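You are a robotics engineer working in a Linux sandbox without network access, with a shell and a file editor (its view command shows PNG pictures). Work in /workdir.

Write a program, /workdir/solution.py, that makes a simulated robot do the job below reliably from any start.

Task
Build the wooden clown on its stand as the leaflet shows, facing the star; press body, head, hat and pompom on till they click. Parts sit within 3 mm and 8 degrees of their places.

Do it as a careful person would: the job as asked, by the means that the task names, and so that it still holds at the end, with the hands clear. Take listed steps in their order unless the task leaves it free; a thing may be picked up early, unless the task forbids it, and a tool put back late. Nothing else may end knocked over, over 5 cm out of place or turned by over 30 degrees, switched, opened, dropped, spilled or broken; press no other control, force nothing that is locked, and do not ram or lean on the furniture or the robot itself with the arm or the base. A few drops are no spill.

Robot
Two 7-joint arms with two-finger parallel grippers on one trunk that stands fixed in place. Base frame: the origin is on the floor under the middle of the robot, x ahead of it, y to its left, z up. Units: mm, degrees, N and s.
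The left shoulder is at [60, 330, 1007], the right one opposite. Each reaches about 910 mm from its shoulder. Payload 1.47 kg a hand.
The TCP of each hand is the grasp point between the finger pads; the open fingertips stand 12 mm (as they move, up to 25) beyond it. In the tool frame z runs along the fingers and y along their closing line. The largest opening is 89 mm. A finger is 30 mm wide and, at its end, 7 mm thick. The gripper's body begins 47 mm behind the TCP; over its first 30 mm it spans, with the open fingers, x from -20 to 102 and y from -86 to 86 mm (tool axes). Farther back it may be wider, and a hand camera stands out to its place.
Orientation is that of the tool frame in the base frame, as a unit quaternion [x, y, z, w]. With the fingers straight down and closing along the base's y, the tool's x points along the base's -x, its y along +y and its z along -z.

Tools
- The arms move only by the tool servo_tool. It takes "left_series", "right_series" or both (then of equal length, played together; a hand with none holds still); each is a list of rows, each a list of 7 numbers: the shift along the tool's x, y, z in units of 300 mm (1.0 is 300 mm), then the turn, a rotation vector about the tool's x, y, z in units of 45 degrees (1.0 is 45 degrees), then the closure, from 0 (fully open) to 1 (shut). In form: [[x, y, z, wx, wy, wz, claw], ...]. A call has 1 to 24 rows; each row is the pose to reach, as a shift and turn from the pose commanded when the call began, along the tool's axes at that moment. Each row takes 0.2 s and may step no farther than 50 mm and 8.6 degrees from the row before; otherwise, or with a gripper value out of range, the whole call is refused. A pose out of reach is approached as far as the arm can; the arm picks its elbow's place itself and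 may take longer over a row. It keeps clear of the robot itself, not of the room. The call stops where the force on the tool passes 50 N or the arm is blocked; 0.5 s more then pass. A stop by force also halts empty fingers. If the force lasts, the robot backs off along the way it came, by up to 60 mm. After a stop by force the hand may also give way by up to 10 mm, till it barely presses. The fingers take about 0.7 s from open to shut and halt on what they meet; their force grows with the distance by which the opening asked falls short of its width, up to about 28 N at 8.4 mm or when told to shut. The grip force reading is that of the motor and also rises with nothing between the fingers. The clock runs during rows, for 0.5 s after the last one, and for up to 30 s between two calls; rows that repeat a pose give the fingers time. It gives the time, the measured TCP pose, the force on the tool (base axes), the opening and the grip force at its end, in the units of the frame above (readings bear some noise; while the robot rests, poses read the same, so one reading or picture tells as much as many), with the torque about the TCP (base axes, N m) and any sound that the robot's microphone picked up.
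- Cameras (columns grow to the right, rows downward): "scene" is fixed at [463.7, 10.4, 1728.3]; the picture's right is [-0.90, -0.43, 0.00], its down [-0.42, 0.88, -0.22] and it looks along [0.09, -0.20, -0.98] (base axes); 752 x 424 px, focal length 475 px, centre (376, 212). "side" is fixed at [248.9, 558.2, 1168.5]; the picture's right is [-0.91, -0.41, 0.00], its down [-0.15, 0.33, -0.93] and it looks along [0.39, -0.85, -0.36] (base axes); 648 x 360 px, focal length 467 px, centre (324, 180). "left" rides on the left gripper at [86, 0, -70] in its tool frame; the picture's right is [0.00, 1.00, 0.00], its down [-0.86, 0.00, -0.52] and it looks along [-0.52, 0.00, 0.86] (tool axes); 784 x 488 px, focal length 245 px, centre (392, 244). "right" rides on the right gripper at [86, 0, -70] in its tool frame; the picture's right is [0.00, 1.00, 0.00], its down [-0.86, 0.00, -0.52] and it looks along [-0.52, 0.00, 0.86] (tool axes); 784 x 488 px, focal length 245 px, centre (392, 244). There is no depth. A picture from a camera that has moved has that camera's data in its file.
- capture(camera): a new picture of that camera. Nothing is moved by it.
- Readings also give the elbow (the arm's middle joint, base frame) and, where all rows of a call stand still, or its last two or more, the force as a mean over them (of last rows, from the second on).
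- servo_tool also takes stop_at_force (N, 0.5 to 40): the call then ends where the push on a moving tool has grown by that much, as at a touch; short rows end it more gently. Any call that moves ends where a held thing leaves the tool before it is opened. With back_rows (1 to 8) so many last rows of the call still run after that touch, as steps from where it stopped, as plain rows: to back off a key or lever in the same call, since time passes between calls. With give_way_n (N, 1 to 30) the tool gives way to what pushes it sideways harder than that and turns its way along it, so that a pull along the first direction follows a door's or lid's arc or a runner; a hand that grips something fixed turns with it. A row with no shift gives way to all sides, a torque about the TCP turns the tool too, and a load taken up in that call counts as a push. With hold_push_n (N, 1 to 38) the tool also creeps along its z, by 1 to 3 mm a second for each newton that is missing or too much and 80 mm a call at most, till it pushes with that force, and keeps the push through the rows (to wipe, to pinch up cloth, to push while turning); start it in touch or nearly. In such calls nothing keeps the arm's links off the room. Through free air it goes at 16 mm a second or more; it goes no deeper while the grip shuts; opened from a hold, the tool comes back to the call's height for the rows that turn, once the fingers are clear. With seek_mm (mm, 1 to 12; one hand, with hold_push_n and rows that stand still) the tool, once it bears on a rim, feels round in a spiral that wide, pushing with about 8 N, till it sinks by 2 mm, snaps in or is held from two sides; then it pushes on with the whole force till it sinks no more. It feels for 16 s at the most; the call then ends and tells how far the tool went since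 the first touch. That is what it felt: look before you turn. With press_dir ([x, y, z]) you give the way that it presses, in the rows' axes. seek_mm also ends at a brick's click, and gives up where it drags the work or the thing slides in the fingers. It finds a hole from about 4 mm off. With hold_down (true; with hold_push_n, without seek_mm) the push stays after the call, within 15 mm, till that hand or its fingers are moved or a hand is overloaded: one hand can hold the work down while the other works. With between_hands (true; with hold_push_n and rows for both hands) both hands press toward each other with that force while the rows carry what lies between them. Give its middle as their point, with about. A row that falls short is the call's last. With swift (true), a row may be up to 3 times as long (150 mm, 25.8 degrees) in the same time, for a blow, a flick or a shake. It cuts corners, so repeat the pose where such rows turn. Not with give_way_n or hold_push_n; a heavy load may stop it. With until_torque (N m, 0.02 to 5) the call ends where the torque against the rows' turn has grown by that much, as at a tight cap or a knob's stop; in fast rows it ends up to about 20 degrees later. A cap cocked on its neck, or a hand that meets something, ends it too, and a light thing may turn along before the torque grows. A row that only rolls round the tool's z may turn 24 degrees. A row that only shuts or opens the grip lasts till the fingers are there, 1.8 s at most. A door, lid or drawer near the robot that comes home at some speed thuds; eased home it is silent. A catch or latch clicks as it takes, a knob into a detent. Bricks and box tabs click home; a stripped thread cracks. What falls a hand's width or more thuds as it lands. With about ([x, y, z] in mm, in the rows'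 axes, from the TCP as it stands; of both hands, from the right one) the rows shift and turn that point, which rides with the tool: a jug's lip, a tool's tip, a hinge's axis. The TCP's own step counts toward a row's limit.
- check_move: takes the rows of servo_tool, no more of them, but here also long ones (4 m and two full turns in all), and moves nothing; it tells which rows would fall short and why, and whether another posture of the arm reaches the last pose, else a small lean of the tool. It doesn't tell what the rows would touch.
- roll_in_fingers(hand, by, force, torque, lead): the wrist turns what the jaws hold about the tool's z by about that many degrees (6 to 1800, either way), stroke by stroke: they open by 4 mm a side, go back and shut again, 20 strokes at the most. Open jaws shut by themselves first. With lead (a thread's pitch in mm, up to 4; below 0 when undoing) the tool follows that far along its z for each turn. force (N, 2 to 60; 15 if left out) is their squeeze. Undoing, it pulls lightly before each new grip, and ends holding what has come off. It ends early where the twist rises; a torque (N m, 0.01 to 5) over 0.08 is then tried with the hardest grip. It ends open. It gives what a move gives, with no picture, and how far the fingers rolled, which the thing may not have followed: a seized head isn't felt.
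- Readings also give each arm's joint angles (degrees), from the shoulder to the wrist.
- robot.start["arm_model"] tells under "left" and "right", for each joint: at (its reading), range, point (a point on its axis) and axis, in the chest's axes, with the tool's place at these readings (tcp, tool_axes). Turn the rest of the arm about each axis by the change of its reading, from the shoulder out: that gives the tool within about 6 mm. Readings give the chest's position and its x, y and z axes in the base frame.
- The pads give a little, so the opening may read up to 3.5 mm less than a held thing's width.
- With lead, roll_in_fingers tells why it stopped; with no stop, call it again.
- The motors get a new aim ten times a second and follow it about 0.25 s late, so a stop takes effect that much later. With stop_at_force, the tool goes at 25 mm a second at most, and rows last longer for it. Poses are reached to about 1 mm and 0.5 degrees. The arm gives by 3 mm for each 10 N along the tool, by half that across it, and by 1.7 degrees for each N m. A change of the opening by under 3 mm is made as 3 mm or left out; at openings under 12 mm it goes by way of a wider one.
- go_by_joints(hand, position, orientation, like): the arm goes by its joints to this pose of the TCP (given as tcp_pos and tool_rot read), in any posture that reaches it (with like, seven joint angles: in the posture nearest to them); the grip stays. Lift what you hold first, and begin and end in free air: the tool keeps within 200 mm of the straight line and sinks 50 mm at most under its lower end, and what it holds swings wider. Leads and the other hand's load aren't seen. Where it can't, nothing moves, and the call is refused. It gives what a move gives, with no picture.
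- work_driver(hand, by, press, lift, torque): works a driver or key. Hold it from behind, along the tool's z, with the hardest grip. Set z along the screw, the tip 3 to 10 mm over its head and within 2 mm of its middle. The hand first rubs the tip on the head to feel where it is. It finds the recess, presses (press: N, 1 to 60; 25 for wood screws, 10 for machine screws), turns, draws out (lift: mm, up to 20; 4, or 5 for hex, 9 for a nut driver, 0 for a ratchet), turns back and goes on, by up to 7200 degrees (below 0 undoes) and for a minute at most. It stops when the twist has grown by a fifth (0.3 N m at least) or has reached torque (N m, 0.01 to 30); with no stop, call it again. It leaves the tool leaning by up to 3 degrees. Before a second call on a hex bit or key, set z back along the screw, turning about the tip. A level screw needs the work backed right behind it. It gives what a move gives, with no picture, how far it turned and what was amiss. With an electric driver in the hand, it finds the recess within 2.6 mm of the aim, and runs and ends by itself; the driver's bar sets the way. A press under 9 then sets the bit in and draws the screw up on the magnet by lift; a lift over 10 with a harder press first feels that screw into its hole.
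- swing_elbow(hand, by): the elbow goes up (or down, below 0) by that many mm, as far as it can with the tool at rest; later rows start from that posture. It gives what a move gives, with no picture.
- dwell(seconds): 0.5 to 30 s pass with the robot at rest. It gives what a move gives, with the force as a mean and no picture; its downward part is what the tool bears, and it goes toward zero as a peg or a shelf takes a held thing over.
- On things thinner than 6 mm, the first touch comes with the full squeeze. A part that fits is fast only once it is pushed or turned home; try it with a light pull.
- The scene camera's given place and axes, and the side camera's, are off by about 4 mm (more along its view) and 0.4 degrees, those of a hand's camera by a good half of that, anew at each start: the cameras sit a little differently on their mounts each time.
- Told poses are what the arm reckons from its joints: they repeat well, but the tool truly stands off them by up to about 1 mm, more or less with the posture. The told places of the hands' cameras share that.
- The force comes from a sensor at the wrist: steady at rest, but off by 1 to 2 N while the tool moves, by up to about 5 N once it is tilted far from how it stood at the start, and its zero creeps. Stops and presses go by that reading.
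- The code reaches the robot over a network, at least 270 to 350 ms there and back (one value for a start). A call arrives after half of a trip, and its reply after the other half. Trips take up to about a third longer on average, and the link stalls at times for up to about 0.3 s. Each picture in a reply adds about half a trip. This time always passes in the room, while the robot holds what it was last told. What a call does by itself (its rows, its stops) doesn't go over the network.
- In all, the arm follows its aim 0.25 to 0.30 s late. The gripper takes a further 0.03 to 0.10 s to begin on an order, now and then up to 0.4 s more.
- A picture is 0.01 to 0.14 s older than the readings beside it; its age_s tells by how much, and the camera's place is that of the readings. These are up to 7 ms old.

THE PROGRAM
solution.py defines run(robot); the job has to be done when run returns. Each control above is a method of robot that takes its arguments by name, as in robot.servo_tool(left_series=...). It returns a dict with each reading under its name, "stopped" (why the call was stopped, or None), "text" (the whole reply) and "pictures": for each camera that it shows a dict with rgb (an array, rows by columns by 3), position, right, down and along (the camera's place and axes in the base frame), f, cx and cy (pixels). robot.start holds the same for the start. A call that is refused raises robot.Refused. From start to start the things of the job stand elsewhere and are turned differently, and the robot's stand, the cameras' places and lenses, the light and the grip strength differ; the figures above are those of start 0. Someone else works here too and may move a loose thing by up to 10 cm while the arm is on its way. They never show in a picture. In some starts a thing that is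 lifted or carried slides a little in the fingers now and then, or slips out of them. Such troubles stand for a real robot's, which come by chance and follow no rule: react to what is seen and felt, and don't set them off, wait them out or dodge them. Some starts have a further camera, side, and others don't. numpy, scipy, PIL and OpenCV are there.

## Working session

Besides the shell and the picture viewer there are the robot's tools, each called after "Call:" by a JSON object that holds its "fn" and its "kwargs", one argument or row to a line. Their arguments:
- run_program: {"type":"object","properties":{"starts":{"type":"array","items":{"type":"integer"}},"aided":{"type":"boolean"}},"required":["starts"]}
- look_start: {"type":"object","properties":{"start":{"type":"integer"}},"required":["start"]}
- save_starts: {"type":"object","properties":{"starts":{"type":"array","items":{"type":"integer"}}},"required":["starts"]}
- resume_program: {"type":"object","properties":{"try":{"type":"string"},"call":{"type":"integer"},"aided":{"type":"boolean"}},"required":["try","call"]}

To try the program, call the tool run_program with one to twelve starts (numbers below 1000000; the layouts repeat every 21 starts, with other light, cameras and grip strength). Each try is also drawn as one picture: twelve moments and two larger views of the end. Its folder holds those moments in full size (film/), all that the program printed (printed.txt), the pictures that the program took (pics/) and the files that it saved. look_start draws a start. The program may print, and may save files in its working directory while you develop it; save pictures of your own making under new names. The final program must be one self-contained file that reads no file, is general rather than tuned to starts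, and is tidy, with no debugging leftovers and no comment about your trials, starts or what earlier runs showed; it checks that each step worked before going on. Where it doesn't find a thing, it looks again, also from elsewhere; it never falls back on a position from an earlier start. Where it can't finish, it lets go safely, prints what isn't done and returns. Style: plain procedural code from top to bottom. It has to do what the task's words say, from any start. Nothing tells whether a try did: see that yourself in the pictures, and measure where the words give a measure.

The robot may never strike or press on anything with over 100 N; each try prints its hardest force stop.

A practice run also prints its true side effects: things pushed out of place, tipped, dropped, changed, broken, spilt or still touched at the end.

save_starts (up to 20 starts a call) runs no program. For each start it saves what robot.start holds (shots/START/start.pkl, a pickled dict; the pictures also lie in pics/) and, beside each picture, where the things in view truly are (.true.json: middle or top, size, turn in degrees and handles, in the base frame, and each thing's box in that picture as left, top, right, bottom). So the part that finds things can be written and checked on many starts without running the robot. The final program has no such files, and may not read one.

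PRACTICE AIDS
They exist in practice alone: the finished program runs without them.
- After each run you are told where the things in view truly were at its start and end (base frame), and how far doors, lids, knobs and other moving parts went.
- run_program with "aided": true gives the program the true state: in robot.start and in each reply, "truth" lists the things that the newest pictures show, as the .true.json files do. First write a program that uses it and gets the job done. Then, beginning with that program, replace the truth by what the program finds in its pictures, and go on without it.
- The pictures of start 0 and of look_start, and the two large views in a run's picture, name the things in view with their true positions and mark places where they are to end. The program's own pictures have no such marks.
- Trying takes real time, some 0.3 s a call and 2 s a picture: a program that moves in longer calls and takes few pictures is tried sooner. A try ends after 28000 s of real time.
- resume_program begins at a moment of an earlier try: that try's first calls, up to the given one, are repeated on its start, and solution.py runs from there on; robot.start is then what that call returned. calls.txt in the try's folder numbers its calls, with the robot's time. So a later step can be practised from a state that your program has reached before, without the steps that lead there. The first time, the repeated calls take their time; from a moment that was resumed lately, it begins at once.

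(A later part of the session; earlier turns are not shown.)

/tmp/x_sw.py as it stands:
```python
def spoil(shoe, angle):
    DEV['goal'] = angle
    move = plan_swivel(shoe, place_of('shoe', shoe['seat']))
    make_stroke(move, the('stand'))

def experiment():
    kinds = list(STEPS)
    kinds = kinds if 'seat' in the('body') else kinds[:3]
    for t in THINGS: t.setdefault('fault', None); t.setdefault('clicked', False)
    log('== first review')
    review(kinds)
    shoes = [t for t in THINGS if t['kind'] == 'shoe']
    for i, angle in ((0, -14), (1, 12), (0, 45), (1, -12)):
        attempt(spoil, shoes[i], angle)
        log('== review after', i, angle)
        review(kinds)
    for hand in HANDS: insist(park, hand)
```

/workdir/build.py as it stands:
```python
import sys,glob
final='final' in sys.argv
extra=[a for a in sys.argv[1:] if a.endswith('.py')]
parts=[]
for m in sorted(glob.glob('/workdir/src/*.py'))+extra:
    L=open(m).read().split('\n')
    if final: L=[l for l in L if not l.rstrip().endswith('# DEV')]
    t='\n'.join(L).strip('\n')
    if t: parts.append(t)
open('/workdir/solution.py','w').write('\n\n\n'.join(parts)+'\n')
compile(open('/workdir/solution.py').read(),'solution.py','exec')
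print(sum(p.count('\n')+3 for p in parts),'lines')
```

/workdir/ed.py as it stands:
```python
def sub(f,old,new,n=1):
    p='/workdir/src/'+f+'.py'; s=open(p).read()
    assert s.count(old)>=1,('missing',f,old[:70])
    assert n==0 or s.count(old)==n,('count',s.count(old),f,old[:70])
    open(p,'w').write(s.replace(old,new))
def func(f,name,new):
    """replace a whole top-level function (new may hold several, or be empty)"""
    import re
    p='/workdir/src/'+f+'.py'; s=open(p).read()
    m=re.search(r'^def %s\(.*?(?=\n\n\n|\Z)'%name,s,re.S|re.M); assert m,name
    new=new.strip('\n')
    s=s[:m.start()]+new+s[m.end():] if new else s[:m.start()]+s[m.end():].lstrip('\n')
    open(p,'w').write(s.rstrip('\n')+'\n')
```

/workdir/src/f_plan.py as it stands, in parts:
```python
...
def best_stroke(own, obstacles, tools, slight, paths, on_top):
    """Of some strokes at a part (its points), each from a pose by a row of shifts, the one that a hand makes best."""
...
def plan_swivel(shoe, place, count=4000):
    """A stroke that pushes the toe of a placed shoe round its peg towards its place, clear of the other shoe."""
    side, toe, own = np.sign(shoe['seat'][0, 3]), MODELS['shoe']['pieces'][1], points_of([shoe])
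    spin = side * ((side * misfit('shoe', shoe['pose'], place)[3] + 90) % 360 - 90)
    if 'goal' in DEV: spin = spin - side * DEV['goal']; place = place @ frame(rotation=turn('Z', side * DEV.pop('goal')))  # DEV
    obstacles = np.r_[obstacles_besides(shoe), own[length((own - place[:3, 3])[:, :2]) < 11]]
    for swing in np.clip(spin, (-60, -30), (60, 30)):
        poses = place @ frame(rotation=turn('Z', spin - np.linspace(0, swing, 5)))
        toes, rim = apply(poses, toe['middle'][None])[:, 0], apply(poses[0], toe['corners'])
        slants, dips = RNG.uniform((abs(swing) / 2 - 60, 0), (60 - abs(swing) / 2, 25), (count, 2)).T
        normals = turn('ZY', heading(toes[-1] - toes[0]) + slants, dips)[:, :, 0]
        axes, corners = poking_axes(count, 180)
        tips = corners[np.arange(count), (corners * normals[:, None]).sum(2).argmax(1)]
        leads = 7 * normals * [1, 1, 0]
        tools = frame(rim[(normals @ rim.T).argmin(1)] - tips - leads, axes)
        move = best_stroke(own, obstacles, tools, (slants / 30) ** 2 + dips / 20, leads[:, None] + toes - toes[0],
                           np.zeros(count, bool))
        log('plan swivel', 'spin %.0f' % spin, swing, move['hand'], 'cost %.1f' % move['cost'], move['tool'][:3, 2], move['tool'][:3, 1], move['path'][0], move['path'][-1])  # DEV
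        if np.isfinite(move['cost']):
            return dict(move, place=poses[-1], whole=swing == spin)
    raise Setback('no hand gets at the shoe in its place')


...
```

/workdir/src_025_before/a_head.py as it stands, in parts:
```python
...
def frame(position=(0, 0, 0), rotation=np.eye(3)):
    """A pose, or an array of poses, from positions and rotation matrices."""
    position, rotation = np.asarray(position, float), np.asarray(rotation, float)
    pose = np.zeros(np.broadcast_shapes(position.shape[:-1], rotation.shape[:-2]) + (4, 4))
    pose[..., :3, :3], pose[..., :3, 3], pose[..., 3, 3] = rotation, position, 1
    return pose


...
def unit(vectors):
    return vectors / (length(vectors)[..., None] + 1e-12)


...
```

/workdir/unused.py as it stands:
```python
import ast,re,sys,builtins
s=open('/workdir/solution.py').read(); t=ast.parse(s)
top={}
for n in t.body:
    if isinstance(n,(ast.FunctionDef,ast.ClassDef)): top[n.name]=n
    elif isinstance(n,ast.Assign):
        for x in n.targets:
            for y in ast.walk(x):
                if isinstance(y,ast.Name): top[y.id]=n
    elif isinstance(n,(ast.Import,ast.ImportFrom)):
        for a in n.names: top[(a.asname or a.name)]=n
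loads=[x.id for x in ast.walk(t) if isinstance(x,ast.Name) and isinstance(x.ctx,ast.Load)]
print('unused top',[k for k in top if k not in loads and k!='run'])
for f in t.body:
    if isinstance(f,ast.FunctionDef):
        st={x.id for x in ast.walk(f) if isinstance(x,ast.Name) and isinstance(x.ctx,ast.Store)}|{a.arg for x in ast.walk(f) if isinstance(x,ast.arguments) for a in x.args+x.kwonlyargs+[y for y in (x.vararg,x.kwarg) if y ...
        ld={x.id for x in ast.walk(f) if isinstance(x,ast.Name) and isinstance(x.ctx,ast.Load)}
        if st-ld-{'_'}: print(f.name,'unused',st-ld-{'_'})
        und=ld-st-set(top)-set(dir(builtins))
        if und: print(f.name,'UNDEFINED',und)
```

```bash
cd /workdir; grep "SEAT\|plan swivel\|==\|SETBACK\|EXC" runs/027_start102/log.txt | cut -c1-170
```

```text
[695|1] == first review
[725|3] SEAT shoe side 0.7 height -0.7 tilt 2.6 spin -111.6 sits askew TRUE [-24.5   3.5  20. ] size [23.0, 41.0, 13.0] tilt 0 yaw -111
[725|3] SEAT shoe side 0.4 height -0.5 tilt 1.1 spin 1.2 None TRUE [ 15.2 -10.5  20. ] size [23.0, 41.0, 13.0] tilt 0 yaw 0
[750|5] SEAT shoe side 0.7 height 0.2 tilt 2.0 spin -110.5 sits askew TRUE [-24.5   3.5  20. ] size [23.0, 41.0, 13.0] tilt 0 yaw -111
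[750|9] plan swivel spin -111 -60.0 left cost 2.9 [ 0. -0. -1.] [-0.8  0.6 -0.1] [-7.  -0.4  0. ] [-25.7  -1.5   0. ]
[792|11] SEAT shoe side 0.7 height 0.3 tilt 2.3 spin -59.4 sits askew TRUE [-22.6  -5.4  20. ] size [23.0, 41.0, 13.0] tilt 0 yaw -59
[792|18] plan swivel spin -59 -59.406069864952315 left cost 2.6 [ 0. -0. -1.] [-0.9 -0.4 -0. ] [-4.2 -5.6  0. ] [-15.1 -20.7   0. ]
[834|19] SETBACK the stand is not where it was
[879|22] SEAT shoe side 0.6 height -0.4 tilt 1.4 spin -18.0 sits askew TRUE [-18.1  -8.3  20. ] size [23.0, 41.0, 13.0] tilt 0 yaw -19
[879|31] plan swivel spin -18 -17.981104491726796 left cost 1.9 [-0.  0. -1.] [ 1.   0.3 -0. ] [-0.7 -7.   0. ] [ -2.3 -12.6   0. ]
[922|33] SEAT shoe side 0.5 height -0.2 tilt 1.5 spin -1.9 None TRUE [-13.9  -9.8  20. ] size [23.0, 41.0, 13.0] tilt 0 yaw -1
[938|34] SEAT bead side 0.5 height -0.2 tilt 0.1 spin 0.0 None TRUE [-14.1   0.3  47. ] size [26.0, 26.0, 24.0] tilt 0 yaw -125
[967|35] SEAT shoe side 0.5 height 0.1 tilt 1.0 spin -0.8 None TRUE [-13.9  -9.8  20. ] size [23.0, 41.0, 13.0] tilt 0 yaw -1
[967|35] SEAT shoe side 0.4 height 0.1 tilt 0.8 spin 0.4 None TRUE [ 15.4 -10.2  20. ] size [23.0, 41.0, 13.0] tilt 0 yaw 1
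[967|45] plan swivel spin -15 -14.849749695459735 right cost 2.3 [-0.  0. -1.] [0.8 0.5 0. ] [ 0.4 -6.8  0. ] [  0.4 -11.7   0. ]
[1001|46] == review after 0 -14
[1024|47] SEAT shoe side 0.6 height -0.0 tilt 1.1 spin 9.2 sits askew TRUE [-12.9  -9.6  20. ] size [23.0, 41.0, 13.0] tilt 0 yaw 9
[1024|47] SEAT shoe side 0.5 height -0.2 tilt 0.8 spin 0.4 None TRUE [ 15.4 -10.2  20. ] size [23.0, 41.0, 13.0] tilt 0 yaw 1
[1043|48] SEAT shoe side 0.5 height 0.1 tilt 0.6 spin 9.6 sits askew TRUE [-12.9  -9.6  20. ] size [23.0, 41.0, 13.0] tilt 0 yaw 9
[1043|52] plan swivel spin 10 9.56205189398436 right cost 5.8 [ 0. -0. -1.] [-0.6 -0.8  0. ] [5.6 4.1 0. ] [ 5.7  7.3 -0. ]
[1084|53] SEAT shoe side 0.3 height -0.3 tilt 0.7 spin 9.3 sits askew TRUE [-12.9  -9.6  20. ] size [23.0, 41.0, 13.0] tilt 0 yaw 9
[1084|57] plan swivel spin 9 9.296564639372633 right cost 5.2 [-0. -0. -1.] [-0.7 -0.7  0. ] [5.1 4.7 0. ] [ 5.2  7.8 -0. ]
[1133|58] SEAT shoe side 0.4 height -0.3 tilt 0.4 spin 9.2 sits askew TRUE [-12.9  -9.6  20. ] size [23.0, 41.0, 13.0] tilt 0 yaw 9
[1133|63] plan swivel spin 9 9.19654519221902 left cost 5.8 [-0.1 -0.1 -1. ] [-0.6 -0.8  0.2] [4.9 4.7 0. ] [ 5.   7.7 -0. ]
[1169|64] SEAT shoe side 0.3 height -0.4 tilt 1.1 spin 8.1 sits askew TRUE [-12.9  -9.6  20. ] size [23.0, 41.0, 13.0] tilt 0 yaw 8
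[1169|68] plan swivel spin 8 8.096327239115112 right cost 5.1 [-0.1  0.1 -1. ] [ 0.6  0.8 -0. ] [4.3 5.3 0. ] [ 4.4  8.  -0. ]
[1224|70] SEAT shoe side 0.7 height 0.5 tilt 1.2 spin 8.5 sits askew TRUE [-12.9  -9.6  20. ] size [23.0, 41.0, 13.0] tilt 0 yaw 8
[1224|70] SEAT shoe side 0.4 height -0.4 tilt 0.6 spin 1.2 None TRUE [ 15.4 -10.2  20. ] size [23.0, 41.0, 13.0] tilt 0 yaw 1
[1244|71] SEAT shoe side 0.3 height 0.1 tilt 0.5 spin 8.2 sits askew TRUE [-12.9  -9.6  20. ] size [23.0, 41.0, 13.0] tilt 0 yaw 8
[1244|75] plan swivel spin 8 8.235841096547631 right cost 5.7 [ 0.4 -0.6 -0.6] [-0.9 -0.4 -0.2] [4.1 4.9 0. ] [ 4.2  7.6 -0. ]
[1288|76] SEAT shoe side 0.8 height -0.1 tilt 1.0 spin 7.8 sits askew TRUE [-12.9  -9.6  20. ] size [23.0, 41.0, 13.0] tilt 0 yaw 8
[1288|81] plan swivel spin 8 7.787236392964289 right cost 4.7 [ 0.7 -0.6 -0.4] [-0.7 -0.7 -0.1] [4.4 5.4 0. ] [ 4.5  8.  -0. ]
[1339|82] SEAT shoe side 0.4 height -0.2 tilt 0.8 spin 8.5 sits askew TRUE [-12.9  -9.6  20. ] size [23.0, 41.0, 13.0] tilt 0 yaw 8
[1339|86] plan swivel spin 8 8.47913025983506 right cost 5.3 [-0. -0. -1.] [ 0.7  0.8 -0. ] [5.2 4.6 0. ] [ 5.3  7.3 -0. ]
[1390|88] SEAT shoe side 0.5 height -0.3 tilt 0.9 spin 8.0 sits askew TRUE [-12.9  -9.6  20. ] size [23.0, 41.0, 13.0] tilt 0 yaw 8
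[1390|92] plan swivel spin 8 8.03961248746667 right cost 4.4 [-0. -0. -1.] [ 0.7  0.8 -0. ] [4.8 5.1 0. ] [ 4.9  7.7 -0. ]
[1436|94] SEAT shoe side 0.7 height 0.5 tilt 1.1 spin 8.7 sits askew TRUE [-12.9  -9.6  20. ] size [23.0, 41.0, 13.0] tilt 0 yaw 9
[1436|94] SEAT shoe side 0.2 height -0.3 tilt 1.7 spin 1.2 None TRUE [ 15.4 -10.2  20. ] size [23.0, 41.0, 13.0] tilt 0 yaw 1
[1455|95] SEAT shoe side 0.3 height -0.2 tilt 1.3 spin 8.6 sits askew TRUE [-12.9  -9.6  20. ] size [23.0, 41.0, 13.0] tilt 0 yaw 9
[1455|99] plan swivel spin 9 8.587635807849395 right cost 4.9 [-0.  0. -1.] [ 0.6  0.8 -0. ] [4.9 5.  0. ] [ 5.   7.8 -0. ]
[1500|100] SEAT shoe side 0.5 height -0.2 tilt 1.0 spin 8.3 sits askew TRUE [-12.9  -9.6  20. ] size [23.0, 41.0, 13.0] tilt 0 yaw 8
[1500|105] plan swivel spin 8 8.26447952435322 right cost 4.6 [ 0. -0. -1.] [-0.6 -0.8 -0. ] [4.6 5.2 0. ] [ 4.7  7.9 -0. ]
[1547|106] SEAT shoe side 0.7 height -0.3 tilt 1.0 spin 7.6 sits askew TRUE [-12.9  -9.6  20. ] size [23.0, 41.0, 13.0] tilt 0 yaw 8
[1547|110] plan swivel spin 8 7.628970654256193 right cost 4.9 [ 0.  0. -1.] [0.6 0.8 0. ] [5.3 4.5 0. ] [ 5.5  7.  -0. ]
[1590|111] SEAT shoe side 0.5 height -0.2 tilt 1.0 spin 8.5 sits askew TRUE [-12.9  -9.6  20. ] size [23.0, 41.0, 13.0] tilt 0 yaw 8
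[1590|116] plan swivel spin 9 8.519952137078377 right cost 5.1 [-0.  0. -1.] [-0.6 -0.8 -0. ] [4.6 5.1 0. ] [ 4.7  7.9 -0. ]
[1619|121] plan swivel spin -11 -10.791946606308755 right cost 3.8 [ 0. -0. -1.] [0.8 0.6 0. ] [ 4.1 -5.7  0. ] [ 4.1 -9.2  0. ]
[1645|122] == review after 1 12
[1668|123] SEAT shoe side 0.4 height 0.4 tilt 1.3 spin 8.3 sits askew TRUE [-12.9  -9.6  20. ] size [23.0, 41.0, 13.0] tilt 0 yaw 8
[1668|124] SEAT shoe side 0.7 height -0.2 tilt 1.9 spin 5.3 sits askew TRUE [16.2 -9.1 20. ] size [23.0, 41.0, 13.0] tilt 0 yaw 6
[1688|125] SEAT shoe side 0.3 height 0.0 tilt 0.3 spin 8.8 sits askew TRUE [-12.9  -9.6  20. ] size [23.0, 41.0, 13.0] tilt 0 yaw 8
[1688|129] plan swivel spin 9 8.76904410757109 left cost 4.9 [-0.1 -0.1 -1. ] [-0.7  0.7 -0. ] [5.4 4.1 0. ] [ 5.5  7.  -0. ]
[1733|131] SEAT shoe side 0.3 height -0.2 tilt 0.9 spin 7.7 sits askew TRUE [-12.9  -9.6  20. ] size [23.0, 41.0, 13.0] tilt 0 yaw 8
[1733|135] plan swivel spin 8 7.679497335671428 left cost 5.1 [-0.1 -0.2 -1. ] [-0.5 -0.8  0.2] [4.4 5.2 0. ] [ 4.5  7.7 -0. ]
[1768|137] SEAT shoe side 0.4 height -0.2 tilt 1.2 spin 6.4 None TRUE [-13.   -8.7  20. ] size [23.0, 41.0, 13.0] tilt 0 yaw 7
[1786|138] SEAT shoe side 0.5 height -0.5 tilt 0.9 spin 7.1 sits askew TRUE [16.2 -9.1 20. ] size [23.0, 41.0, 13.0] tilt 0 yaw 6
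[1786|148] plan swivel spin 7 7.082283419813891 left cost 2.1 [ 0. -0. -1.] [-0.7  0.7 -0. ] [1.  6.9 0. ] [ 1.1  9.2 -0. ]
[1838|150] SEAT shoe side 0.5 height -0.5 tilt 0.7 spin 5.6 sits askew TRUE [16.2 -9.1 20. ] size [23.0, 41.0, 13.0] tilt 0 yaw 5
[1838|161] plan swivel spin 6 5.601883422739647 right cost 2.2 [ 0.  0. -1.] [-0.9  0.5  0. ] [0.1 6.9 0. ] [ 0.2  8.8 -0. ]
[1884|162] SEAT shoe side 0.7 height -0.3 tilt 0.1 spin 2.8 None TRUE [15.2 -9.2 20. ] size [23.0, 41.0, 13.0] tilt 0 yaw 2
[1908|164] SEAT shoe side 0.4 height -0.0 tilt 0.3 spin 7.5 sits askew TRUE [-14.   -8.8  20. ] size [23.0, 41.0, 13.0] tilt 0 yaw 7
[1908|164] SEAT shoe side 0.5 height -0.3 tilt 0.8 spin 2.1 None TRUE [15.2 -9.2 20. ] size [23.0, 41.0, 13.0] tilt 0 yaw 2
[1927|165] SEAT shoe side 0.4 height -0.3 tilt 1.2 spin 6.5 sits askew TRUE [-14.   -8.8  20. ] size [23.0, 41.0, 13.0] tilt 0 yaw 7
[1927|169] plan swivel spin 7 6.524569347977334 right cost 5.4 [-0. -0. -1.] [ 0.6  0.8 -0.1] [4.4 4.7 0. ] [ 4.6  6.9 -0. ]
[1974|171] SEAT shoe side 0.4 height -0.3 tilt 1.2 spin 6.9 sits askew TRUE [-14.   -8.8  20. ] size [23.0, 41.0, 13.0] tilt 0 yaw 7
[1974|176] plan swivel spin 7 6.947931592389693 right cost 4.6 [ 0.7 -0.5 -0.5] [-0.6 -0.8 -0.1] [5.2 4.7 0. ] [ 5.3  7.  -0. ]
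[2024|177] SEAT shoe side 0.2 height -0.3 tilt 1.2 spin 6.7 sits askew TRUE [-14.   -8.8  20. ] size [23.0, 41.0, 13.0] tilt 0 yaw 7
[2024|182] plan swivel spin 7 6.70208585010522 right cost 4.6 [-0.  0. -1.] [ 0.5  0.9 -0. ] [4.7 5.2 0. ] [ 4.8  7.4 -0. ]
[2077|183] SEAT shoe side 0.2 height -0.4 tilt 1.1 spin 6.7 sits askew TRUE [-14.   -8.8  20. ] size [23.0, 41.0, 13.0] tilt 0 yaw 7
[2077|188] plan swivel spin 7 6.673313612235646 right cost 5.0 [-0.1  0.1 -1. ] [-0.7 -0.7 -0. ] [4.6 5.1 0. ] [ 4.8  7.3 -0. ]
[2124|189] SEAT shoe side 0.5 height 0.1 tilt 1.6 spin 7.4 sits askew TRUE [-14.   -8.8  20. ] size [23.0, 41.0, 13.0] tilt 0 yaw 7
[2124|190] SEAT shoe side 0.4 height -0.2 tilt 0.2 spin 2.1 None TRUE [15.2 -9.2 20. ] size [23.0, 41.0, 13.0] tilt 0 yaw 2
[2140|191] SEAT shoe side 0.4 height -0.2 tilt 1.4 spin 6.9 sits askew TRUE [-14.   -8.8  20. ] size [23.0, 41.0, 13.0] tilt 0 yaw 7
[2140|196] plan swivel spin 7 6.943089995272871 right cost 4.7 [-0.  0. -1.] [-0.6 -0.8 -0. ] [4.5 5.2 0. ] [ 4.6  7.5 -0. ]
[2183|197] SEAT shoe side 0.5 height -0.3 tilt 1.5 spin 7.2 sits askew TRUE [-14.   -8.8  20. ] size [23.0, 41.0, 13.0] tilt 0 yaw 7
[2183|202] plan swivel spin 7 7.240241381420219 right cost 4.4 [ 0.  0. -1.] [-0.6 -0.8 -0. ] [4.4 5.3 0. ] [ 4.5  7.7 -0. ]
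[2229|204] SEAT shoe side 0.6 height -0.2 tilt 1.2 spin 7.3 sits askew TRUE [-14.   -8.8  20. ] size [23.0, 41.0, 13.0] tilt 0 yaw 7
[2229|208] plan swivel spin 7 7.289815629212285 right cost 4.6 [ 0.  0. -1.] [0.7 0.7 0. ] [4.8 4.9 0. ] [ 4.9  7.3 -0. ]
[2280|209] SEAT shoe side 0.3 height -0.5 tilt 1.0 spin 6.6 sits askew TRUE [-14.   -8.8  20. ] size [23.0, 41.0, 13.0] tilt 0 yaw 7
[2280|215] plan swivel spin 7 6.585011467526243 left cost 4.8 [-0. -0. -1.] [-0.6  0.8 -0. ] [5.6 3.8 0. ] [ 5.7  6.  -0. ]
[2303|221] plan swivel spin 45 45.02898232409579 right cost 2.9 [-0.  0. -1.] [0.7 0.7 0. ] [5.6 4.2 0. ] [12.7 16.8 -0. ]
[2333|221] == review after 0 45
[2354|223] SEAT shoe side 0.8 height 0.0 tilt 2.5 spin -4.9 sits askew TRUE [-15.5  -9.8  20. ] size [23.0, 41.0, 13.0] tilt 0 yaw -4
[2354|223] SEAT shoe side 0.6 height -0.4 tilt 1.7 spin 2.5 None TRUE [14.9 -9.6 20. ] size [23.0, 41.0, 13.0] tilt 0 yaw 3
[2376|224] SEAT shoe side 0.4 height -0.4 tilt 1.2 spin -4.5 None TRUE [-15.5  -9.8  20. ] size [23.0, 41.0, 13.0] tilt 0 yaw -4
[2376|235] plan swivel spin 15 14.53077393614619 left cost 2.3 [ 0.  0. -1.] [-0.7  0.7 -0. ] [2.1 6.7 0. ] [ 3.3 11.3 -0. ]
[2406|235] == review after 1 -12
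[2441|237] SEAT shoe side 0.8 height -0.3 tilt 2.6 spin -3.6 None TRUE [-15.7  -8.9  20. ] size [23.0, 41.0, 13.0] tilt 0 yaw -4
[2441|237] SEAT shoe side 0.6 height -0.5 tilt 0.5 spin -6.4 sits askew TRUE [12.7 -8.9 20. ] size [23.0, 41.0, 13.0] tilt 0 yaw -6
[2458|238] SEAT shoe side 0.8 height -0.4 tilt 0.6 spin -6.5 sits askew TRUE [12.7 -8.9 20. ] size [23.0, 41.0, 13.0] tilt 0 yaw -6
[2458|243] plan swivel spin -7 -6.5469982912988485 right cost 4.7 [ 0. -0. -1.] [ 0.3 -1.   0. ] [ 3.1 -6.3  0. ] [ 2.6 -8.4  0. ]
[2494|244] SEAT shoe side 0.8 height -0.3 tilt 0.3 spin -4.9 None TRUE [13.7 -8.7 20. ] size [23.0, 41.0, 13.0] tilt 0 yaw -5
[2513|245] SEAT shoe side 0.4 height 0.3 tilt 1.8 spin -4.3 None TRUE [-15.7  -8.9  20. ] size [23.0, 41.0, 13.0] tilt 0 yaw -4
[2513|245] SEAT shoe side 0.5 height -0.0 tilt 1.2 spin -5.2 sits askew TRUE [13.7 -8.7 20. ] size [23.0, 41.0, 13.0] tilt 0 yaw -5
[2528|247] SEAT shoe side 0.7 height -0.3 tilt 0.5 spin -4.6 sits askew TRUE [13.7 -8.7 20. ] size [23.0, 41.0, 13.0] tilt 0 yaw -5
[2528|250] plan swivel spin -5 -4.615011768496387 left cost 4.5 [ 0.8  0.4 -0.4] [ 0.5 -0.9  0.1] [ 2.9 -6.3  0. ] [ 2.6 -7.7  0. ]
[2574|252] SEAT shoe side 0.8 height -0.3 tilt 0.5 spin -4.2 None TRUE [13.6 -9.  20. ] size [23.0, 41.0, 13.0] tilt 0 yaw -5
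[2598|253] SEAT shoe side 0.4 height 0.3 tilt 1.4 spin -4.6 sits askew TRUE [-15.9  -8.6  20. ] size [23.0, 41.0, 13.0] tilt 0 yaw -5
[2598|253] SEAT shoe side 0.5 height -0.2 tilt 0.4 spin -4.6 sits askew TRUE [13.6 -9.  20. ] size [23.0, 41.0, 13.0] tilt 0 yaw -5
[2618|254] SEAT shoe side 0.5 height -0.2 tilt 1.4 spin -4.7 sits askew TRUE [-15.9  -8.6  20. ] size [23.0, 41.0, 13.0] tilt 0 yaw -5
[2618|264] plan swivel spin -5 -4.747896103174384 right cost 2.1 [ 0. -0. -1.] [ 1. -0.  0.] [ 0.6 -7.   0. ] [ 0.2 -8.5  0. ]
[2672|266] SEAT shoe side 0.4 height -0.3 tilt 1.7 spin -4.9 None TRUE [-15.9  -8.6  20. ] size [23.0, 41.0, 13.0] tilt 0 yaw -5
[2692|267] SEAT shoe side 0.8 height -0.2 tilt 0.2 spin -4.8 sits askew TRUE [13.6 -9.  20. ] size [23.0, 41.0, 13.0] tilt 0 yaw -5
[2692|271] plan swivel spin -5 -4.765573922237735 right cost 4.4 [ 0.  0. -1.] [ 0.4 -0.9  0. ] [ 3.5 -6.1  0. ] [ 3.2 -7.6  0. ]
[2726|272] SEAT shoe side 0.9 height -0.3 tilt 0.6 spin -4.1 None TRUE [13.6 -9.  20. ] size [23.0, 41.0, 13.0] tilt 0 yaw -5
```

```bash
cd /workdir; awk -F'[][|]' '($2>=750&&$2<=834)||($2>=1043&&$2<=1120)||($2>=1786&&$2<=1825)' runs/027_start102/log.txt | grep "glide\|still\|swivel" | cut -c1-190
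```

```text
[750|9] plan swivel spin -111 -60.0 left cost 2.9 [ 0. -0. -1.] [-0.8  0.6 -0.1] [-7.  -0.4  0. ] [-25.7  -1.5   0. ]
[757|9] glide left [706.4  15.7 836.1] err [-0.5  0.4  0.2] F [-0.2  0.1  0. ] w 0.0 
[760|9] still there? stand support 0.95 of 183 moved [-0.2 -0.2  0. ] [ 0.   0.  -0.1] <err [-0.  -0.3 -0.9] tilt 0/0 yaw -0>
[762|9] glide left [712.3  37.1 817.8] err [-0.5  0.2  1.2] F [-0.3  0.2  0.3] w 0.0 
[764|9] glide left [714.1  35.7 783.5] err [-0.1 -0.2 -0.2] F [-0.3  0.1  0.3] w 0.0 
[766|9] glide left [707.3  35.7 783.4] err [ 0.1  0.2 -0.1] F [-0.3  0.  -0.1] w 0.0 
[767|9] glide left [702.9  37.2 784.1] err [0.3 0.1 0.6] F [0.1 0.3 0.2] w 0.0 
[768|9] glide left [697.6  37.9 782.6] err [-0.1  0.4 -0.9] F [-0.3  0.2  0.1] w 0.0 
[769|9] glide left [692.3  37.2 783.3] err [-0.6  0.6 -0.2] F [-0.1  0.  -0.1] w 0.0 
[770|9] glide left [689.1  33.4 783.6] err [ 0.6 -1.   0.1] F [-0.1  0.2  0. ] w 0.0 
[772|9] glide left [689.4  36.5 828.1] err [-0.4  0.4 -0.4] F [-0.3  0.   0.1] w 0.0 
[774|10] glide left [687.9  37.3 861.1] err [ 0.1 -0.4  1.1] F [-0.2  0.1  0.2] w 0.0 
[792|18] plan swivel spin -59 -59.406069864952315 left cost 2.6 [ 0. -0. -1.] [-0.9 -0.4 -0. ] [-4.2 -5.6  0. ] [-15.1 -20.7   0. ]
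[805|18] glide left [674.6  58.7 827.7] err [-1.   0.1 -0.4] F [-0.1  0.1  0.5] w 0.0 
[805|18] still there? stand support 0.90 of 193 moved [-0.   0.1  0. ] [-0.   0.   0.1] <err [ 0.6 -0.4 -0.9] tilt 0/0 yaw 0>
[807|18] glide left [676.3  58.3 816.4] err [ 0.7 -0.2  0.3] F [0.  0.1 0.3] w 0.0 
[809|18] glide left [676.   58.2 782.9] err [ 0.2  0.2 -0.2] F [0.  0.1 0.3] w 0.0 
[810|18] glide left [671.4  52.3 783.9] err [-0.2 -0.2  1. ] F [0.  0.2 0.3] w 0.0 
[812|18] glide left [668.   50.3 782.4] err [ 0.5  0.4 -0.5] F [-0.2  0.5  0.2] w 0.0 
[813|18] glide left [663.4  46.5 782.2] err [-0.8  0.2 -0.7] F [-0.5  0.9  0.2] w 0.0 
[814|18] glide left [662.2  42.  783.5] err [ 0.3 -0.1  0.6] F [-0.2  0.2  0.3] w 0.0 
[815|18] glide left [660.9  37.  782.8] err [ 0.2 -0.3 -0.1] F [-0.2  0.4  0.3] w 0.0 
[817|18] glide left [660.3  40.6 827.4] err [-0.9 -0.1 -0.4] F [-0.4  0.1  0. ] w 0.0 
[819|18] glide left [660.3  40.4 859.8] err [ 0.7 -0.3  0.8] F [-0.5  0.3  0.1] w 0.0 
[1043|52] plan swivel spin 10 9.56205189398436 right cost 5.8 [ 0. -0. -1.] [-0.6 -0.8  0. ] [5.6 4.1 0. ] [ 5.7  7.3 -0. ]
[1054|52] still there? stand support 0.92 of 182 moved [ 0.4 -1.1 -0. ] [-0. -0.  0.] <err [-0.4 -1.7 -0.9] tilt 0/0 yaw 0>
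[1056|52] glide right [625.2  -8.4 816.4] err [ 0.  -0.5  0.1] F [-0.5  0.  -0.2] w 0.0 
[1058|52] glide right [626.2  -7.8 783. ] err [ 0.8  0.3 -0.3] F [-0.7  0.  -0.2] w 0.0 
[1059|52] glide right [631.1  -3.6 783.2] err [0.1 0.4 0.2] F [-0.5  0.1 -0.1] w 0.0 
[1060|52] glide right [631.   -3.8 783.3] err [ 0.  -0.6  0.3] F [-0.6  0.1 -0.1] w 0.0 
[1061|52] glide right [629.9  -2.4 782.3] err [-1.1 -0.  -0.7] F [-0.6  0.1 -0.1] w 0.0 
[1062|52] glide right [631.6  -1.6 783.6] err [0.6 0.  0.6] F [-0.5 -0.1 -0.2] w 0.0 
[1063|52] glide right [630.7  -0.2 782.2] err [-0.4  0.6 -0.8] F [-0.6 -0.1 -0.2] w 0.0 
[1066|52] glide right [630.3  -2.9 828. ] err [0.1 0.  0.8] F [-0.5  0.2 -0.6] w 0.0 
[1067|52] glide right [629.8  -4.1 851.1] err [-0.3 -0.5 -0.3] F [-0.6 -0.1 -0.2] w 0.0 
[1084|57] plan swivel spin 9 9.296564639372633 right cost 5.2 [-0. -0. -1.] [-0.7 -0.7  0. ] [5.1 4.7 0. ] [ 5.2  7.8 -0. ]
[1099|57] still there? stand support 0.91 of 182 moved [-0.2 -0.8  0. ] [-0.  -0.   0.1] <err [-0.3 -1.6 -0.8] tilt 0/0 yaw 0>
[1101|57] glide right [630.   -8.5 816. ] err [ 0.2 -1.  -0.7] F [-0.8 -0.1 -0.4] w 0.0 
[1103|57] glide right [628.3  -7.5 783.9] err [-0.5  0.9  0.1] F [-0.7  0.1  0.1] w 0.0 
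[1104|57] glide right [629.6  -7.7 785.3] err [ 1.3 -0.2  0.4] F [-1.   0.2  0. ] w 0.0 
[1106|57] glide right [633.4  -4.  784.7] err [-0.5 -0.3 -0.6] F [-0.8 -0.1 -0.2] w 0.0 
[1107|57] glide right [633.6  -2.9 786.3] err [-0.3  0.   1. ] F [-0.7 -0.1 -0.2] w 0.0 
[1108|57] glide right [634.2  -1.6 784.8] err [ 0.3  0.6 -0.5] F [-0.7  0.4  0. ] w 0.0 
[1109|57] glide right [634.2  -1.8 785.3] err [ 0.2 -0.4  0. ] F [-0.7  0.1  0. ] w 0.0 
[1110|57] glide right [633.5  -0.5 784.7] err [-0.6  0.2 -0.6] F [-0.6  0.1 -0.1] w 0.0 
[1112|57] glide right [634.7  -1.6 830.4] err [0.2 0.4 0.7] F [-0.6  0.  -0.1] w 0.0 
[1115|57] glide right [621.  -10.3 830. ] err [ 0.3 -0.5 -0.3] F [-0.5  0.2  0. ] w 0.0 
[1786|148] plan swivel spin 7 7.082283419813891 left cost 2.1 [ 0. -0. -1.] [-0.7  0.7 -0. ] [1.  6.9 0. ] [ 1.1  9.2 -0. ]
[1807|149] glide left [642.5 -62.2 829.3] err [-0.3  0.   0.7] F [-0.2 -0.2  0.4] w 0.0 
[1807|149] still there? stand support 0.79 of 98 moved [ 0.5  0.  -0. ] [-0.  0. -0.] <err [ 0.4 -0.7 -1. ] tilt 0/0 yaw -0>
[1808|149] glide left [643.4 -62.4 816.5] err [-0.3  0.1 -0.1] F [ 0.1 -0.2  0.3] w 0.0 
[1811|149] glide left [645.1 -62.8 784. ] err [0.4 0.5 0.4] F [ 0.  -0.1  0.4] w 0.0 
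[1812|149] glide left [645.6 -56.4 783.8] err [-0.1 -0.  -0.2] F [-0.1 -0.1  0.5] w 0.0 
[1813|149] glide left [645.9 -56.2 783.8] err [ 0.2 -0.4 -0.2] F [-0.2 -0.2  0.1] w 0.0 
[1814|149] glide left [645.  -55.2 783.6] err [-0.7 -0.  -0.4] F [ 0.1 -0.1  0.3] w 0.0 
[1815|149] glide left [646.3 -54.3 784.6] err [0.6 0.3 0.6] F [-0.1  0.   0.3] w 0.0 
[1816|149] glide left [645.1 -54.1 783.4] err [-0.7 -0.1 -0.6] F [-0.2 -0.2  0.2] w 0.0 
[1819|149] glide left [644.1 -55.7 828.7] err [0.8 0.3 0.3] F [-0.1 -0.1  0.1] w 0.0 
[1820|149] glide left [642.9 -55.1 859.1] err [ 0.3 -0.2 -0.4] F [0.1 0.  0.3] w 0.0 
```

```bash
cd /workdir; grep "SEAT shoe" runs/02[0-4]_*/log.txt | grep -v "None TRUE" | grep -v 024_start102 | cut -c1-190; grep -c "SEAT shoe" runs/02[0-4]_*/log.txt | wc -l; grep "plan touch shoe" runs/0[12]*/log.txt | grep -v start102| cut -c1-150 | head -20; grep -h "SEAT shoe" runs/02[0-4]_*/log.txt | grep "None TRUE" | awk '{for(i=1;i<=NF;i++) if($i=="spin") print int($(i+1)<0?-$(i+1):$(i+1))}' | sort -n | uniq -c
```

```text
runs/020_start31/log.txt:[1804|294] SEAT shoe side 0.5 height -0.0 tilt 1.8 spin -5.9 sits askew TRUE [14.8 -9.3 20. ] size [23.0, 41.0, 13.0] tilt 0 yaw -5
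runs/020_start31/log.txt:[1825|297] SEAT shoe side 0.5 height -0.3 tilt 0.8 spin -4.6 sits askew TRUE [14.8 -9.3 20. ] size [23.0, 41.0, 13.0] tilt 0 yaw -5
runs/020_start31/log.txt:[2026|321] SEAT shoe side 0.4 height -0.1 tilt 0.1 spin -5.1 sits askew TRUE [ 14.8 -10.3  20. ] size [23.0, 41.0, 13.0] tilt 0 yaw -5
23
runs/013_start12/log.txt:[886|139] plan touch shoe right cost 2.7 tilt 1
runs/014_start4/log.txt:[367|56] plan touch shoe right cost 5.3 tilt 1
runs/020_start31/log.txt:[1825|297] plan touch shoe right cost inf tilt 1
     61 0
     26 1
      3 2
      2 4
      1 5
```

```bash
cd /workdir; cat > /tmp/e3.py <<'EOF'
import sys; sys.path.insert(0,'/workdir')
from ed import *
sub('f_plan', '''        leads = 7 * normals * [1, 1, 0]
        tools = frame(rim[(normals @ rim.T).argmin(1)] - tips - leads, axes)
        move = best_stroke(own, obstacles, tools, (slants / 30) ** 2 + dips / 20, leads[:, None] + toes - toes[0],
                           np.zeros(count, bool))
''', '''        leads = unit(normals * [1, 1, 0])
        tools = frame(rim[(normals @ rim.T).argmin(1)] - tips - 7 * leads, axes)
        paths = 8.5 * leads[:, None] + toes - toes[0]        # a little past the touch, for the play on the peg
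        move = best_stroke(own, obstacles, tools, (slants / 30) ** 2 + dips / 20, paths, np.zeros(count, bool))
''')
EOF
./py /tmp/e3.py; sed -i 's/((0, -14), (1, 12), (0, 45), (1, -12))/((0, -12), (1, 9), (0, 25), (1, -9))/' /tmp/x_sw.py; ./py mkexp.py /tmp/x_sw.py 024_start102:98 024_start102:242; awk 'length>120' src/*.py | grep -v "# DEV"
```

```text
2995 lines
```

Call:
{"fn": "resume_program", "kwargs": {
  "try": "024_start102",
  "call": 386,
  "aided": true
}}

```text
start 102: the program ran to its end; ended at 1916 s after 661 calls; force stops 0; side effects: none; picture: runs/028_start102/film.png
truly, at the start (base frame, mm): doll stand middle [672.0, -6.0, 777.0], turned -96.0 degrees; clown shoe middle [704.0, -259.0, 747.0], turned 84.0 degrees; ankle frill middle [529.0, -69.0, 744.0], turned 40.0 degrees; striped leg bead middle [582.0, -52.0, 752.0], turned 17.0 degrees; clown arm middle [648.0, 221.0, 745.0], turned 169.0 degrees; clown shoe middle [793.0, 151.0, 747.0], turned 73.0 degrees; ankle frill middle [757.0, -61.0, 744.0], turned 99.0 degrees; striped leg bead middle [665.0, -117.0, 752.0], turned -91.0 degrees; clown arm middle [759.0, -4.0, 745.0], turned -18.0 degrees; neck ruff middle [570.0, -140.0, 744.0], turned 11.0 degrees; yarn hair ring middle [760.0, -144.0, 744.0], turned -125.0 degrees; wooden balloon middle [725.0, 117.0, 801.0], turned -90.0 degrees; clown body middle [607.0, -223.0, 759.0], turned 94.0 degrees; clown head middle [674.0, -381.0, 756.0], turned -157.0 degrees; clown hat middle [615.0, -332.0, 756.0], turned 68.0 degrees; pompom middle [540.0, 13.0, 748.0], turned -135.0 degrees
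truly, at the end (base frame, mm): doll stand middle [668.0, -33.0, 777.0], turned -91.0 degrees; clown shoe middle [659.0, -47.0, 760.0], turned -95.0 degrees; ankle frill middle [669.0, -48.0, 771.0], turned -44.0 degrees; striped leg bead middle [669.0, -18.0, 787.0], turned 150.0 degrees; clown arm middle [648.0, 221.0, 745.0], turned 169.0 degrees; clown shoe middle [659.0, -18.0, 760.0], turned -87.0 degrees; ankle frill middle [669.0, -18.0, 771.0], turned -95.0 degrees; striped leg bead middle [669.0, -48.0, 787.0], turned -85.0 degrees; clown arm middle [666.0, -177.0, 747.0], turned 10.0 degrees; neck ruff middle [570.0, -140.0, 744.0], turned 11.0 degrees; yarn hair ring middle [760.0, -144.0, 744.0], turned -125.0 degrees; wooden balloon middle [725.0, 117.0, 801.0], turned -90.0 degrees; clown body middle [607.0, -223.0, 759.0], turned 94.0 degrees; clown head middle [674.0, -381.0, 756.0], turned -157.0 degrees; clown hat middle [615.0, -332.0, 756.0], turned 68.0 degrees; pompom middle [540.0, 13.0, 748.0], turned -135.0 degrees
the stand is not where it was
the stand is not where it was
the stand is not where it was
```

```bash
cd /workdir; grep "SEAT\|plan swivel\|==\|SETBACK\|EXC" runs/028_start102/log.txt | sed 's/size.*tilt 0//; s/side.*spin/spin/' | cut -c1-100
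```

```text
[695|1] == first review
[726|3] SEAT shoe spin -111.3 sits askew TRUE [-24.5   3.5  20. ]  yaw -111
[726|4] SEAT shoe spin 1.1 None TRUE [ 15.2 -10.5  20. ]  yaw 0
[750|5] SEAT shoe spin -110.1 sits askew TRUE [-24.5   3.5  20. ]  yaw -111
[750|9] plan swivel spin -110 -60.0 left cost 3.2 [ 0. -0. -1.] [-1.  -0.1 -0. ] [-8.1 -2.5  0. ] [-
[792|11] SETBACK the stand is not where it was
[834|15] SEAT shoe spin -90.9 sits askew TRUE [-25.1   1.1  20. ]  yaw -91
[834|22] plan swivel spin -91 -60.0 left cost 2.5 [ 0. -0. -1.] [ 1.  -0.1  0. ] [-6.7 -5.2  0. ] [-
[879|23] SETBACK the stand is not where it was
[921|27] SEAT shoe spin -63.8 sits askew TRUE [-22.9  -4.4  20. ]  yaw -63
[921|35] plan swivel spin -64 -60.0 right cost 2.9 [ 0.  0. -1.] [0.9 0.4 0.1] [-3. -8.  0.] [-13.6 
[970|37] SETBACK the stand is not where it was
[1002|41] SEAT shoe spin -36.0 sits askew TRUE [-20.  -7.  20.]  yaw -36
[1002|53] plan swivel spin -36 -35.99087858350492 right cost 2.4 [-0. -0. -1.] [-0.9 -0.5  0. ] [-2.
[1052|54] SEAT shoe spin -1.7 None TRUE [-15. -10.  20.]  yaw -2
[1069|56] SEAT bead spin 0.0 None TRUE [-14.   0.  47.]  yaw -119
[1091|58] SEAT shoe spin -1.7 None TRUE [-15. -10.  20.]  yaw -2
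[1091|58] SEAT shoe spin 0.8 None TRUE [ 15. -10.  20.]  yaw 1
[1091|69] plan swivel spin -14 -13.683545068192586 right cost 2.3 [-0.  0. -1.] [-0.8 -0.6  0. ] [ 1
[1119|69] == review after 0 -12
[1140|71] SEAT shoe spin 14.4 sits askew TRUE [-12.  -9.  20.]  yaw 14
[1140|71] SEAT shoe spin 0.5 None TRUE [ 15. -10.  20.]  yaw 1
[1155|72] SEAT shoe spin 13.7 sits askew TRUE [-12.  -9.  20.]  yaw 14
[1155|78] plan swivel spin 14 13.669246482093044 right cost 5.7 [-0.1  0.  -1. ] [ 0.5  0.9 -0. ] [5
[1202|80] SEAT shoe spin 11.2 sits askew TRUE [-13.  -9.  20.]  yaw 11
[1202|84] plan swivel spin 11 11.202432898569398 right cost 5.7 [ 0.8 -0.4 -0.5] [-0.5 -0.9  0. ] [5
[1242|85] SEAT shoe spin 10.5 sits askew TRUE [-13.  -9.  20.]  yaw 11
[1242|90] plan swivel spin 10 10.473351796319463 right cost 5.4 [-0.1  0.  -1. ] [ 0.5  0.9 -0. ] [4
[1284|92] SEAT shoe spin 3.8 None TRUE [-14. -10.  20.]  yaw 3
[1312|93] SEAT shoe spin 3.9 None TRUE [-14. -10.  20.]  yaw 3
[1312|94] SEAT shoe spin 0.7 None TRUE [ 15. -11.  20.]  yaw 0
[1312|100] plan swivel spin -8 -8.298621914755685 right cost 4.4 [-0.  0. -1.] [-0.8 -0.6  0. ] [ 5.
[1341|101] == review after 1 9
[1364|102] SEAT shoe spin 4.8 sits askew TRUE [-14.  -9.  20.]  yaw 3
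[1364|102] SEAT shoe spin 4.0 None TRUE [ 16. -10.  20.]  yaw 4
[1384|104] SEAT shoe spin 4.3 None TRUE [-14.  -9.  20.]  yaw 3
[1384|110] plan swivel spin 29 29.330738290100143 right cost 3.6 [-0.1  0.1 -1. ] [0.6 0.8 0. ] [5.1
[1414|110] == review after 0 25
[1438|112] SEAT shoe spin -9.8 sits askew TRUE [-15.8  -9.3  20. ]  yaw -10
[1438|112] SEAT shoe spin 3.7 None TRUE [16.2 -9.7 20. ]  yaw 4
[1454|113] SEAT shoe spin -11.1 sits askew TRUE [-15.8  -9.3  20. ]  yaw -10
[1454|123] plan swivel spin -11 -11.052557961564531 right cost 2.2 [ 0.  0. -1.] [-0.7 -0.7 -0. ] [-
[1496|124] SEAT shoe spin 9.4 sits askew TRUE [-12.8  -9.2  20. ]  yaw 9
[1496|129] plan swivel spin 9 9.44075226868216 right cost 4.4 [-0.1  0.  -1. ] [0.5 0.9 0. ] [4.8 7.
[1542|130] SEAT shoe spin 5.1 None TRUE [-13.8  -9.2  20. ]  yaw 5
[1567|131] SEAT shoe spin 5.9 sits askew TRUE [-13.8  -9.2  20. ]  yaw 5
[1567|131] SEAT shoe spin 4.5 sits askew TRUE [16.2 -8.7 20. ]  yaw 4
[1585|133] SEAT shoe spin 5.5 sits askew TRUE [16.2 -8.7 20. ]  yaw 4
[1585|141] plan swivel spin 6 5.530800076689275 right cost 2.3 [-0.  0. -1.] [ 0.9 -0.5 -0. ] [2.1 8
[1627|142] SEAT shoe spin 3.5 None TRUE [15.2 -8.7 20. ]  yaw 2
[1647|143] SEAT shoe spin 4.9 sits askew TRUE [-13.8  -9.2  20. ]  yaw 5
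[1647|147] plan swivel spin 5 4.943284746131084 right cost 5.0 [-0.1 -0.1 -1. ] [-0.6 -0.8  0.1] [5.
[1687|149] SEAT shoe spin 4.9 None TRUE [-13.8  -9.2  20. ]  yaw 5
[1709|150] SEAT shoe spin 4.4 None TRUE [-13.8  -9.2  20. ]  yaw 5
[1709|150] SEAT shoe spin 1.7 None TRUE [15.2 -8.7 20. ]  yaw 2
[1709|159] plan swivel spin 11 10.661360798854048 right cost 2.4 [-0.  0. -1.] [ 0.8 -0.6 -0. ] [1.7
[1739|159] == review after 1 -9
[1756|161] SEAT shoe spin 4.6 sits askew TRUE [-13.8  -9.2  20. ]  yaw 5
[1756|161] SEAT shoe spin -10.6 sits askew TRUE [13.2 -9.8 20. ]  yaw -11
[1772|162] SEAT shoe spin -10.3 sits askew TRUE [13.2 -9.8 20. ]  yaw -11
[1772|166] plan swivel spin -10 -10.280387178307961 right cost 5.5 [-0. -0. -1.] [ 0.6 -0.8  0. ] [ 
[1809|167] SEAT shoe spin -3.3 None TRUE [14.2 -8.8 20. ]  yaw -4
[1825|168] SEAT shoe spin 4.6 sits askew TRUE [-14.8  -9.3  20. ]  yaw 5
[1825|173] plan swivel spin 5 4.572806104430441 right cost 4.3 [ 0.8 -0.5 -0.4] [-0.6 -0.8 -0. ] [5.
[1870|174] SEAT shoe spin 4.2 None TRUE [-14.8  -9.3  20. ]  yaw 4
[1894|176] SEAT shoe spin 2.9 None TRUE [-14.8  -9.3  20. ]  yaw 4
[1894|176] SEAT shoe spin -6.0 sits askew TRUE [14.2 -8.8 20. ]  yaw -4
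[1912|177] SEAT shoe spin -3.4 None TRUE [14.2 -8.8 20. ]  yaw -4
```

```bash
cd /workdir; ./py build.py; ./py unused.py; rm -rf src_029; cp -r src src_029; df -h /workdir | tail -1; du -sh runs
```

```text
2956 lines
unused top ['json']
attempt UNDEFINED {'traceback'}
/dev/vda        252G   25G   57G  31% /
23G	runs
```

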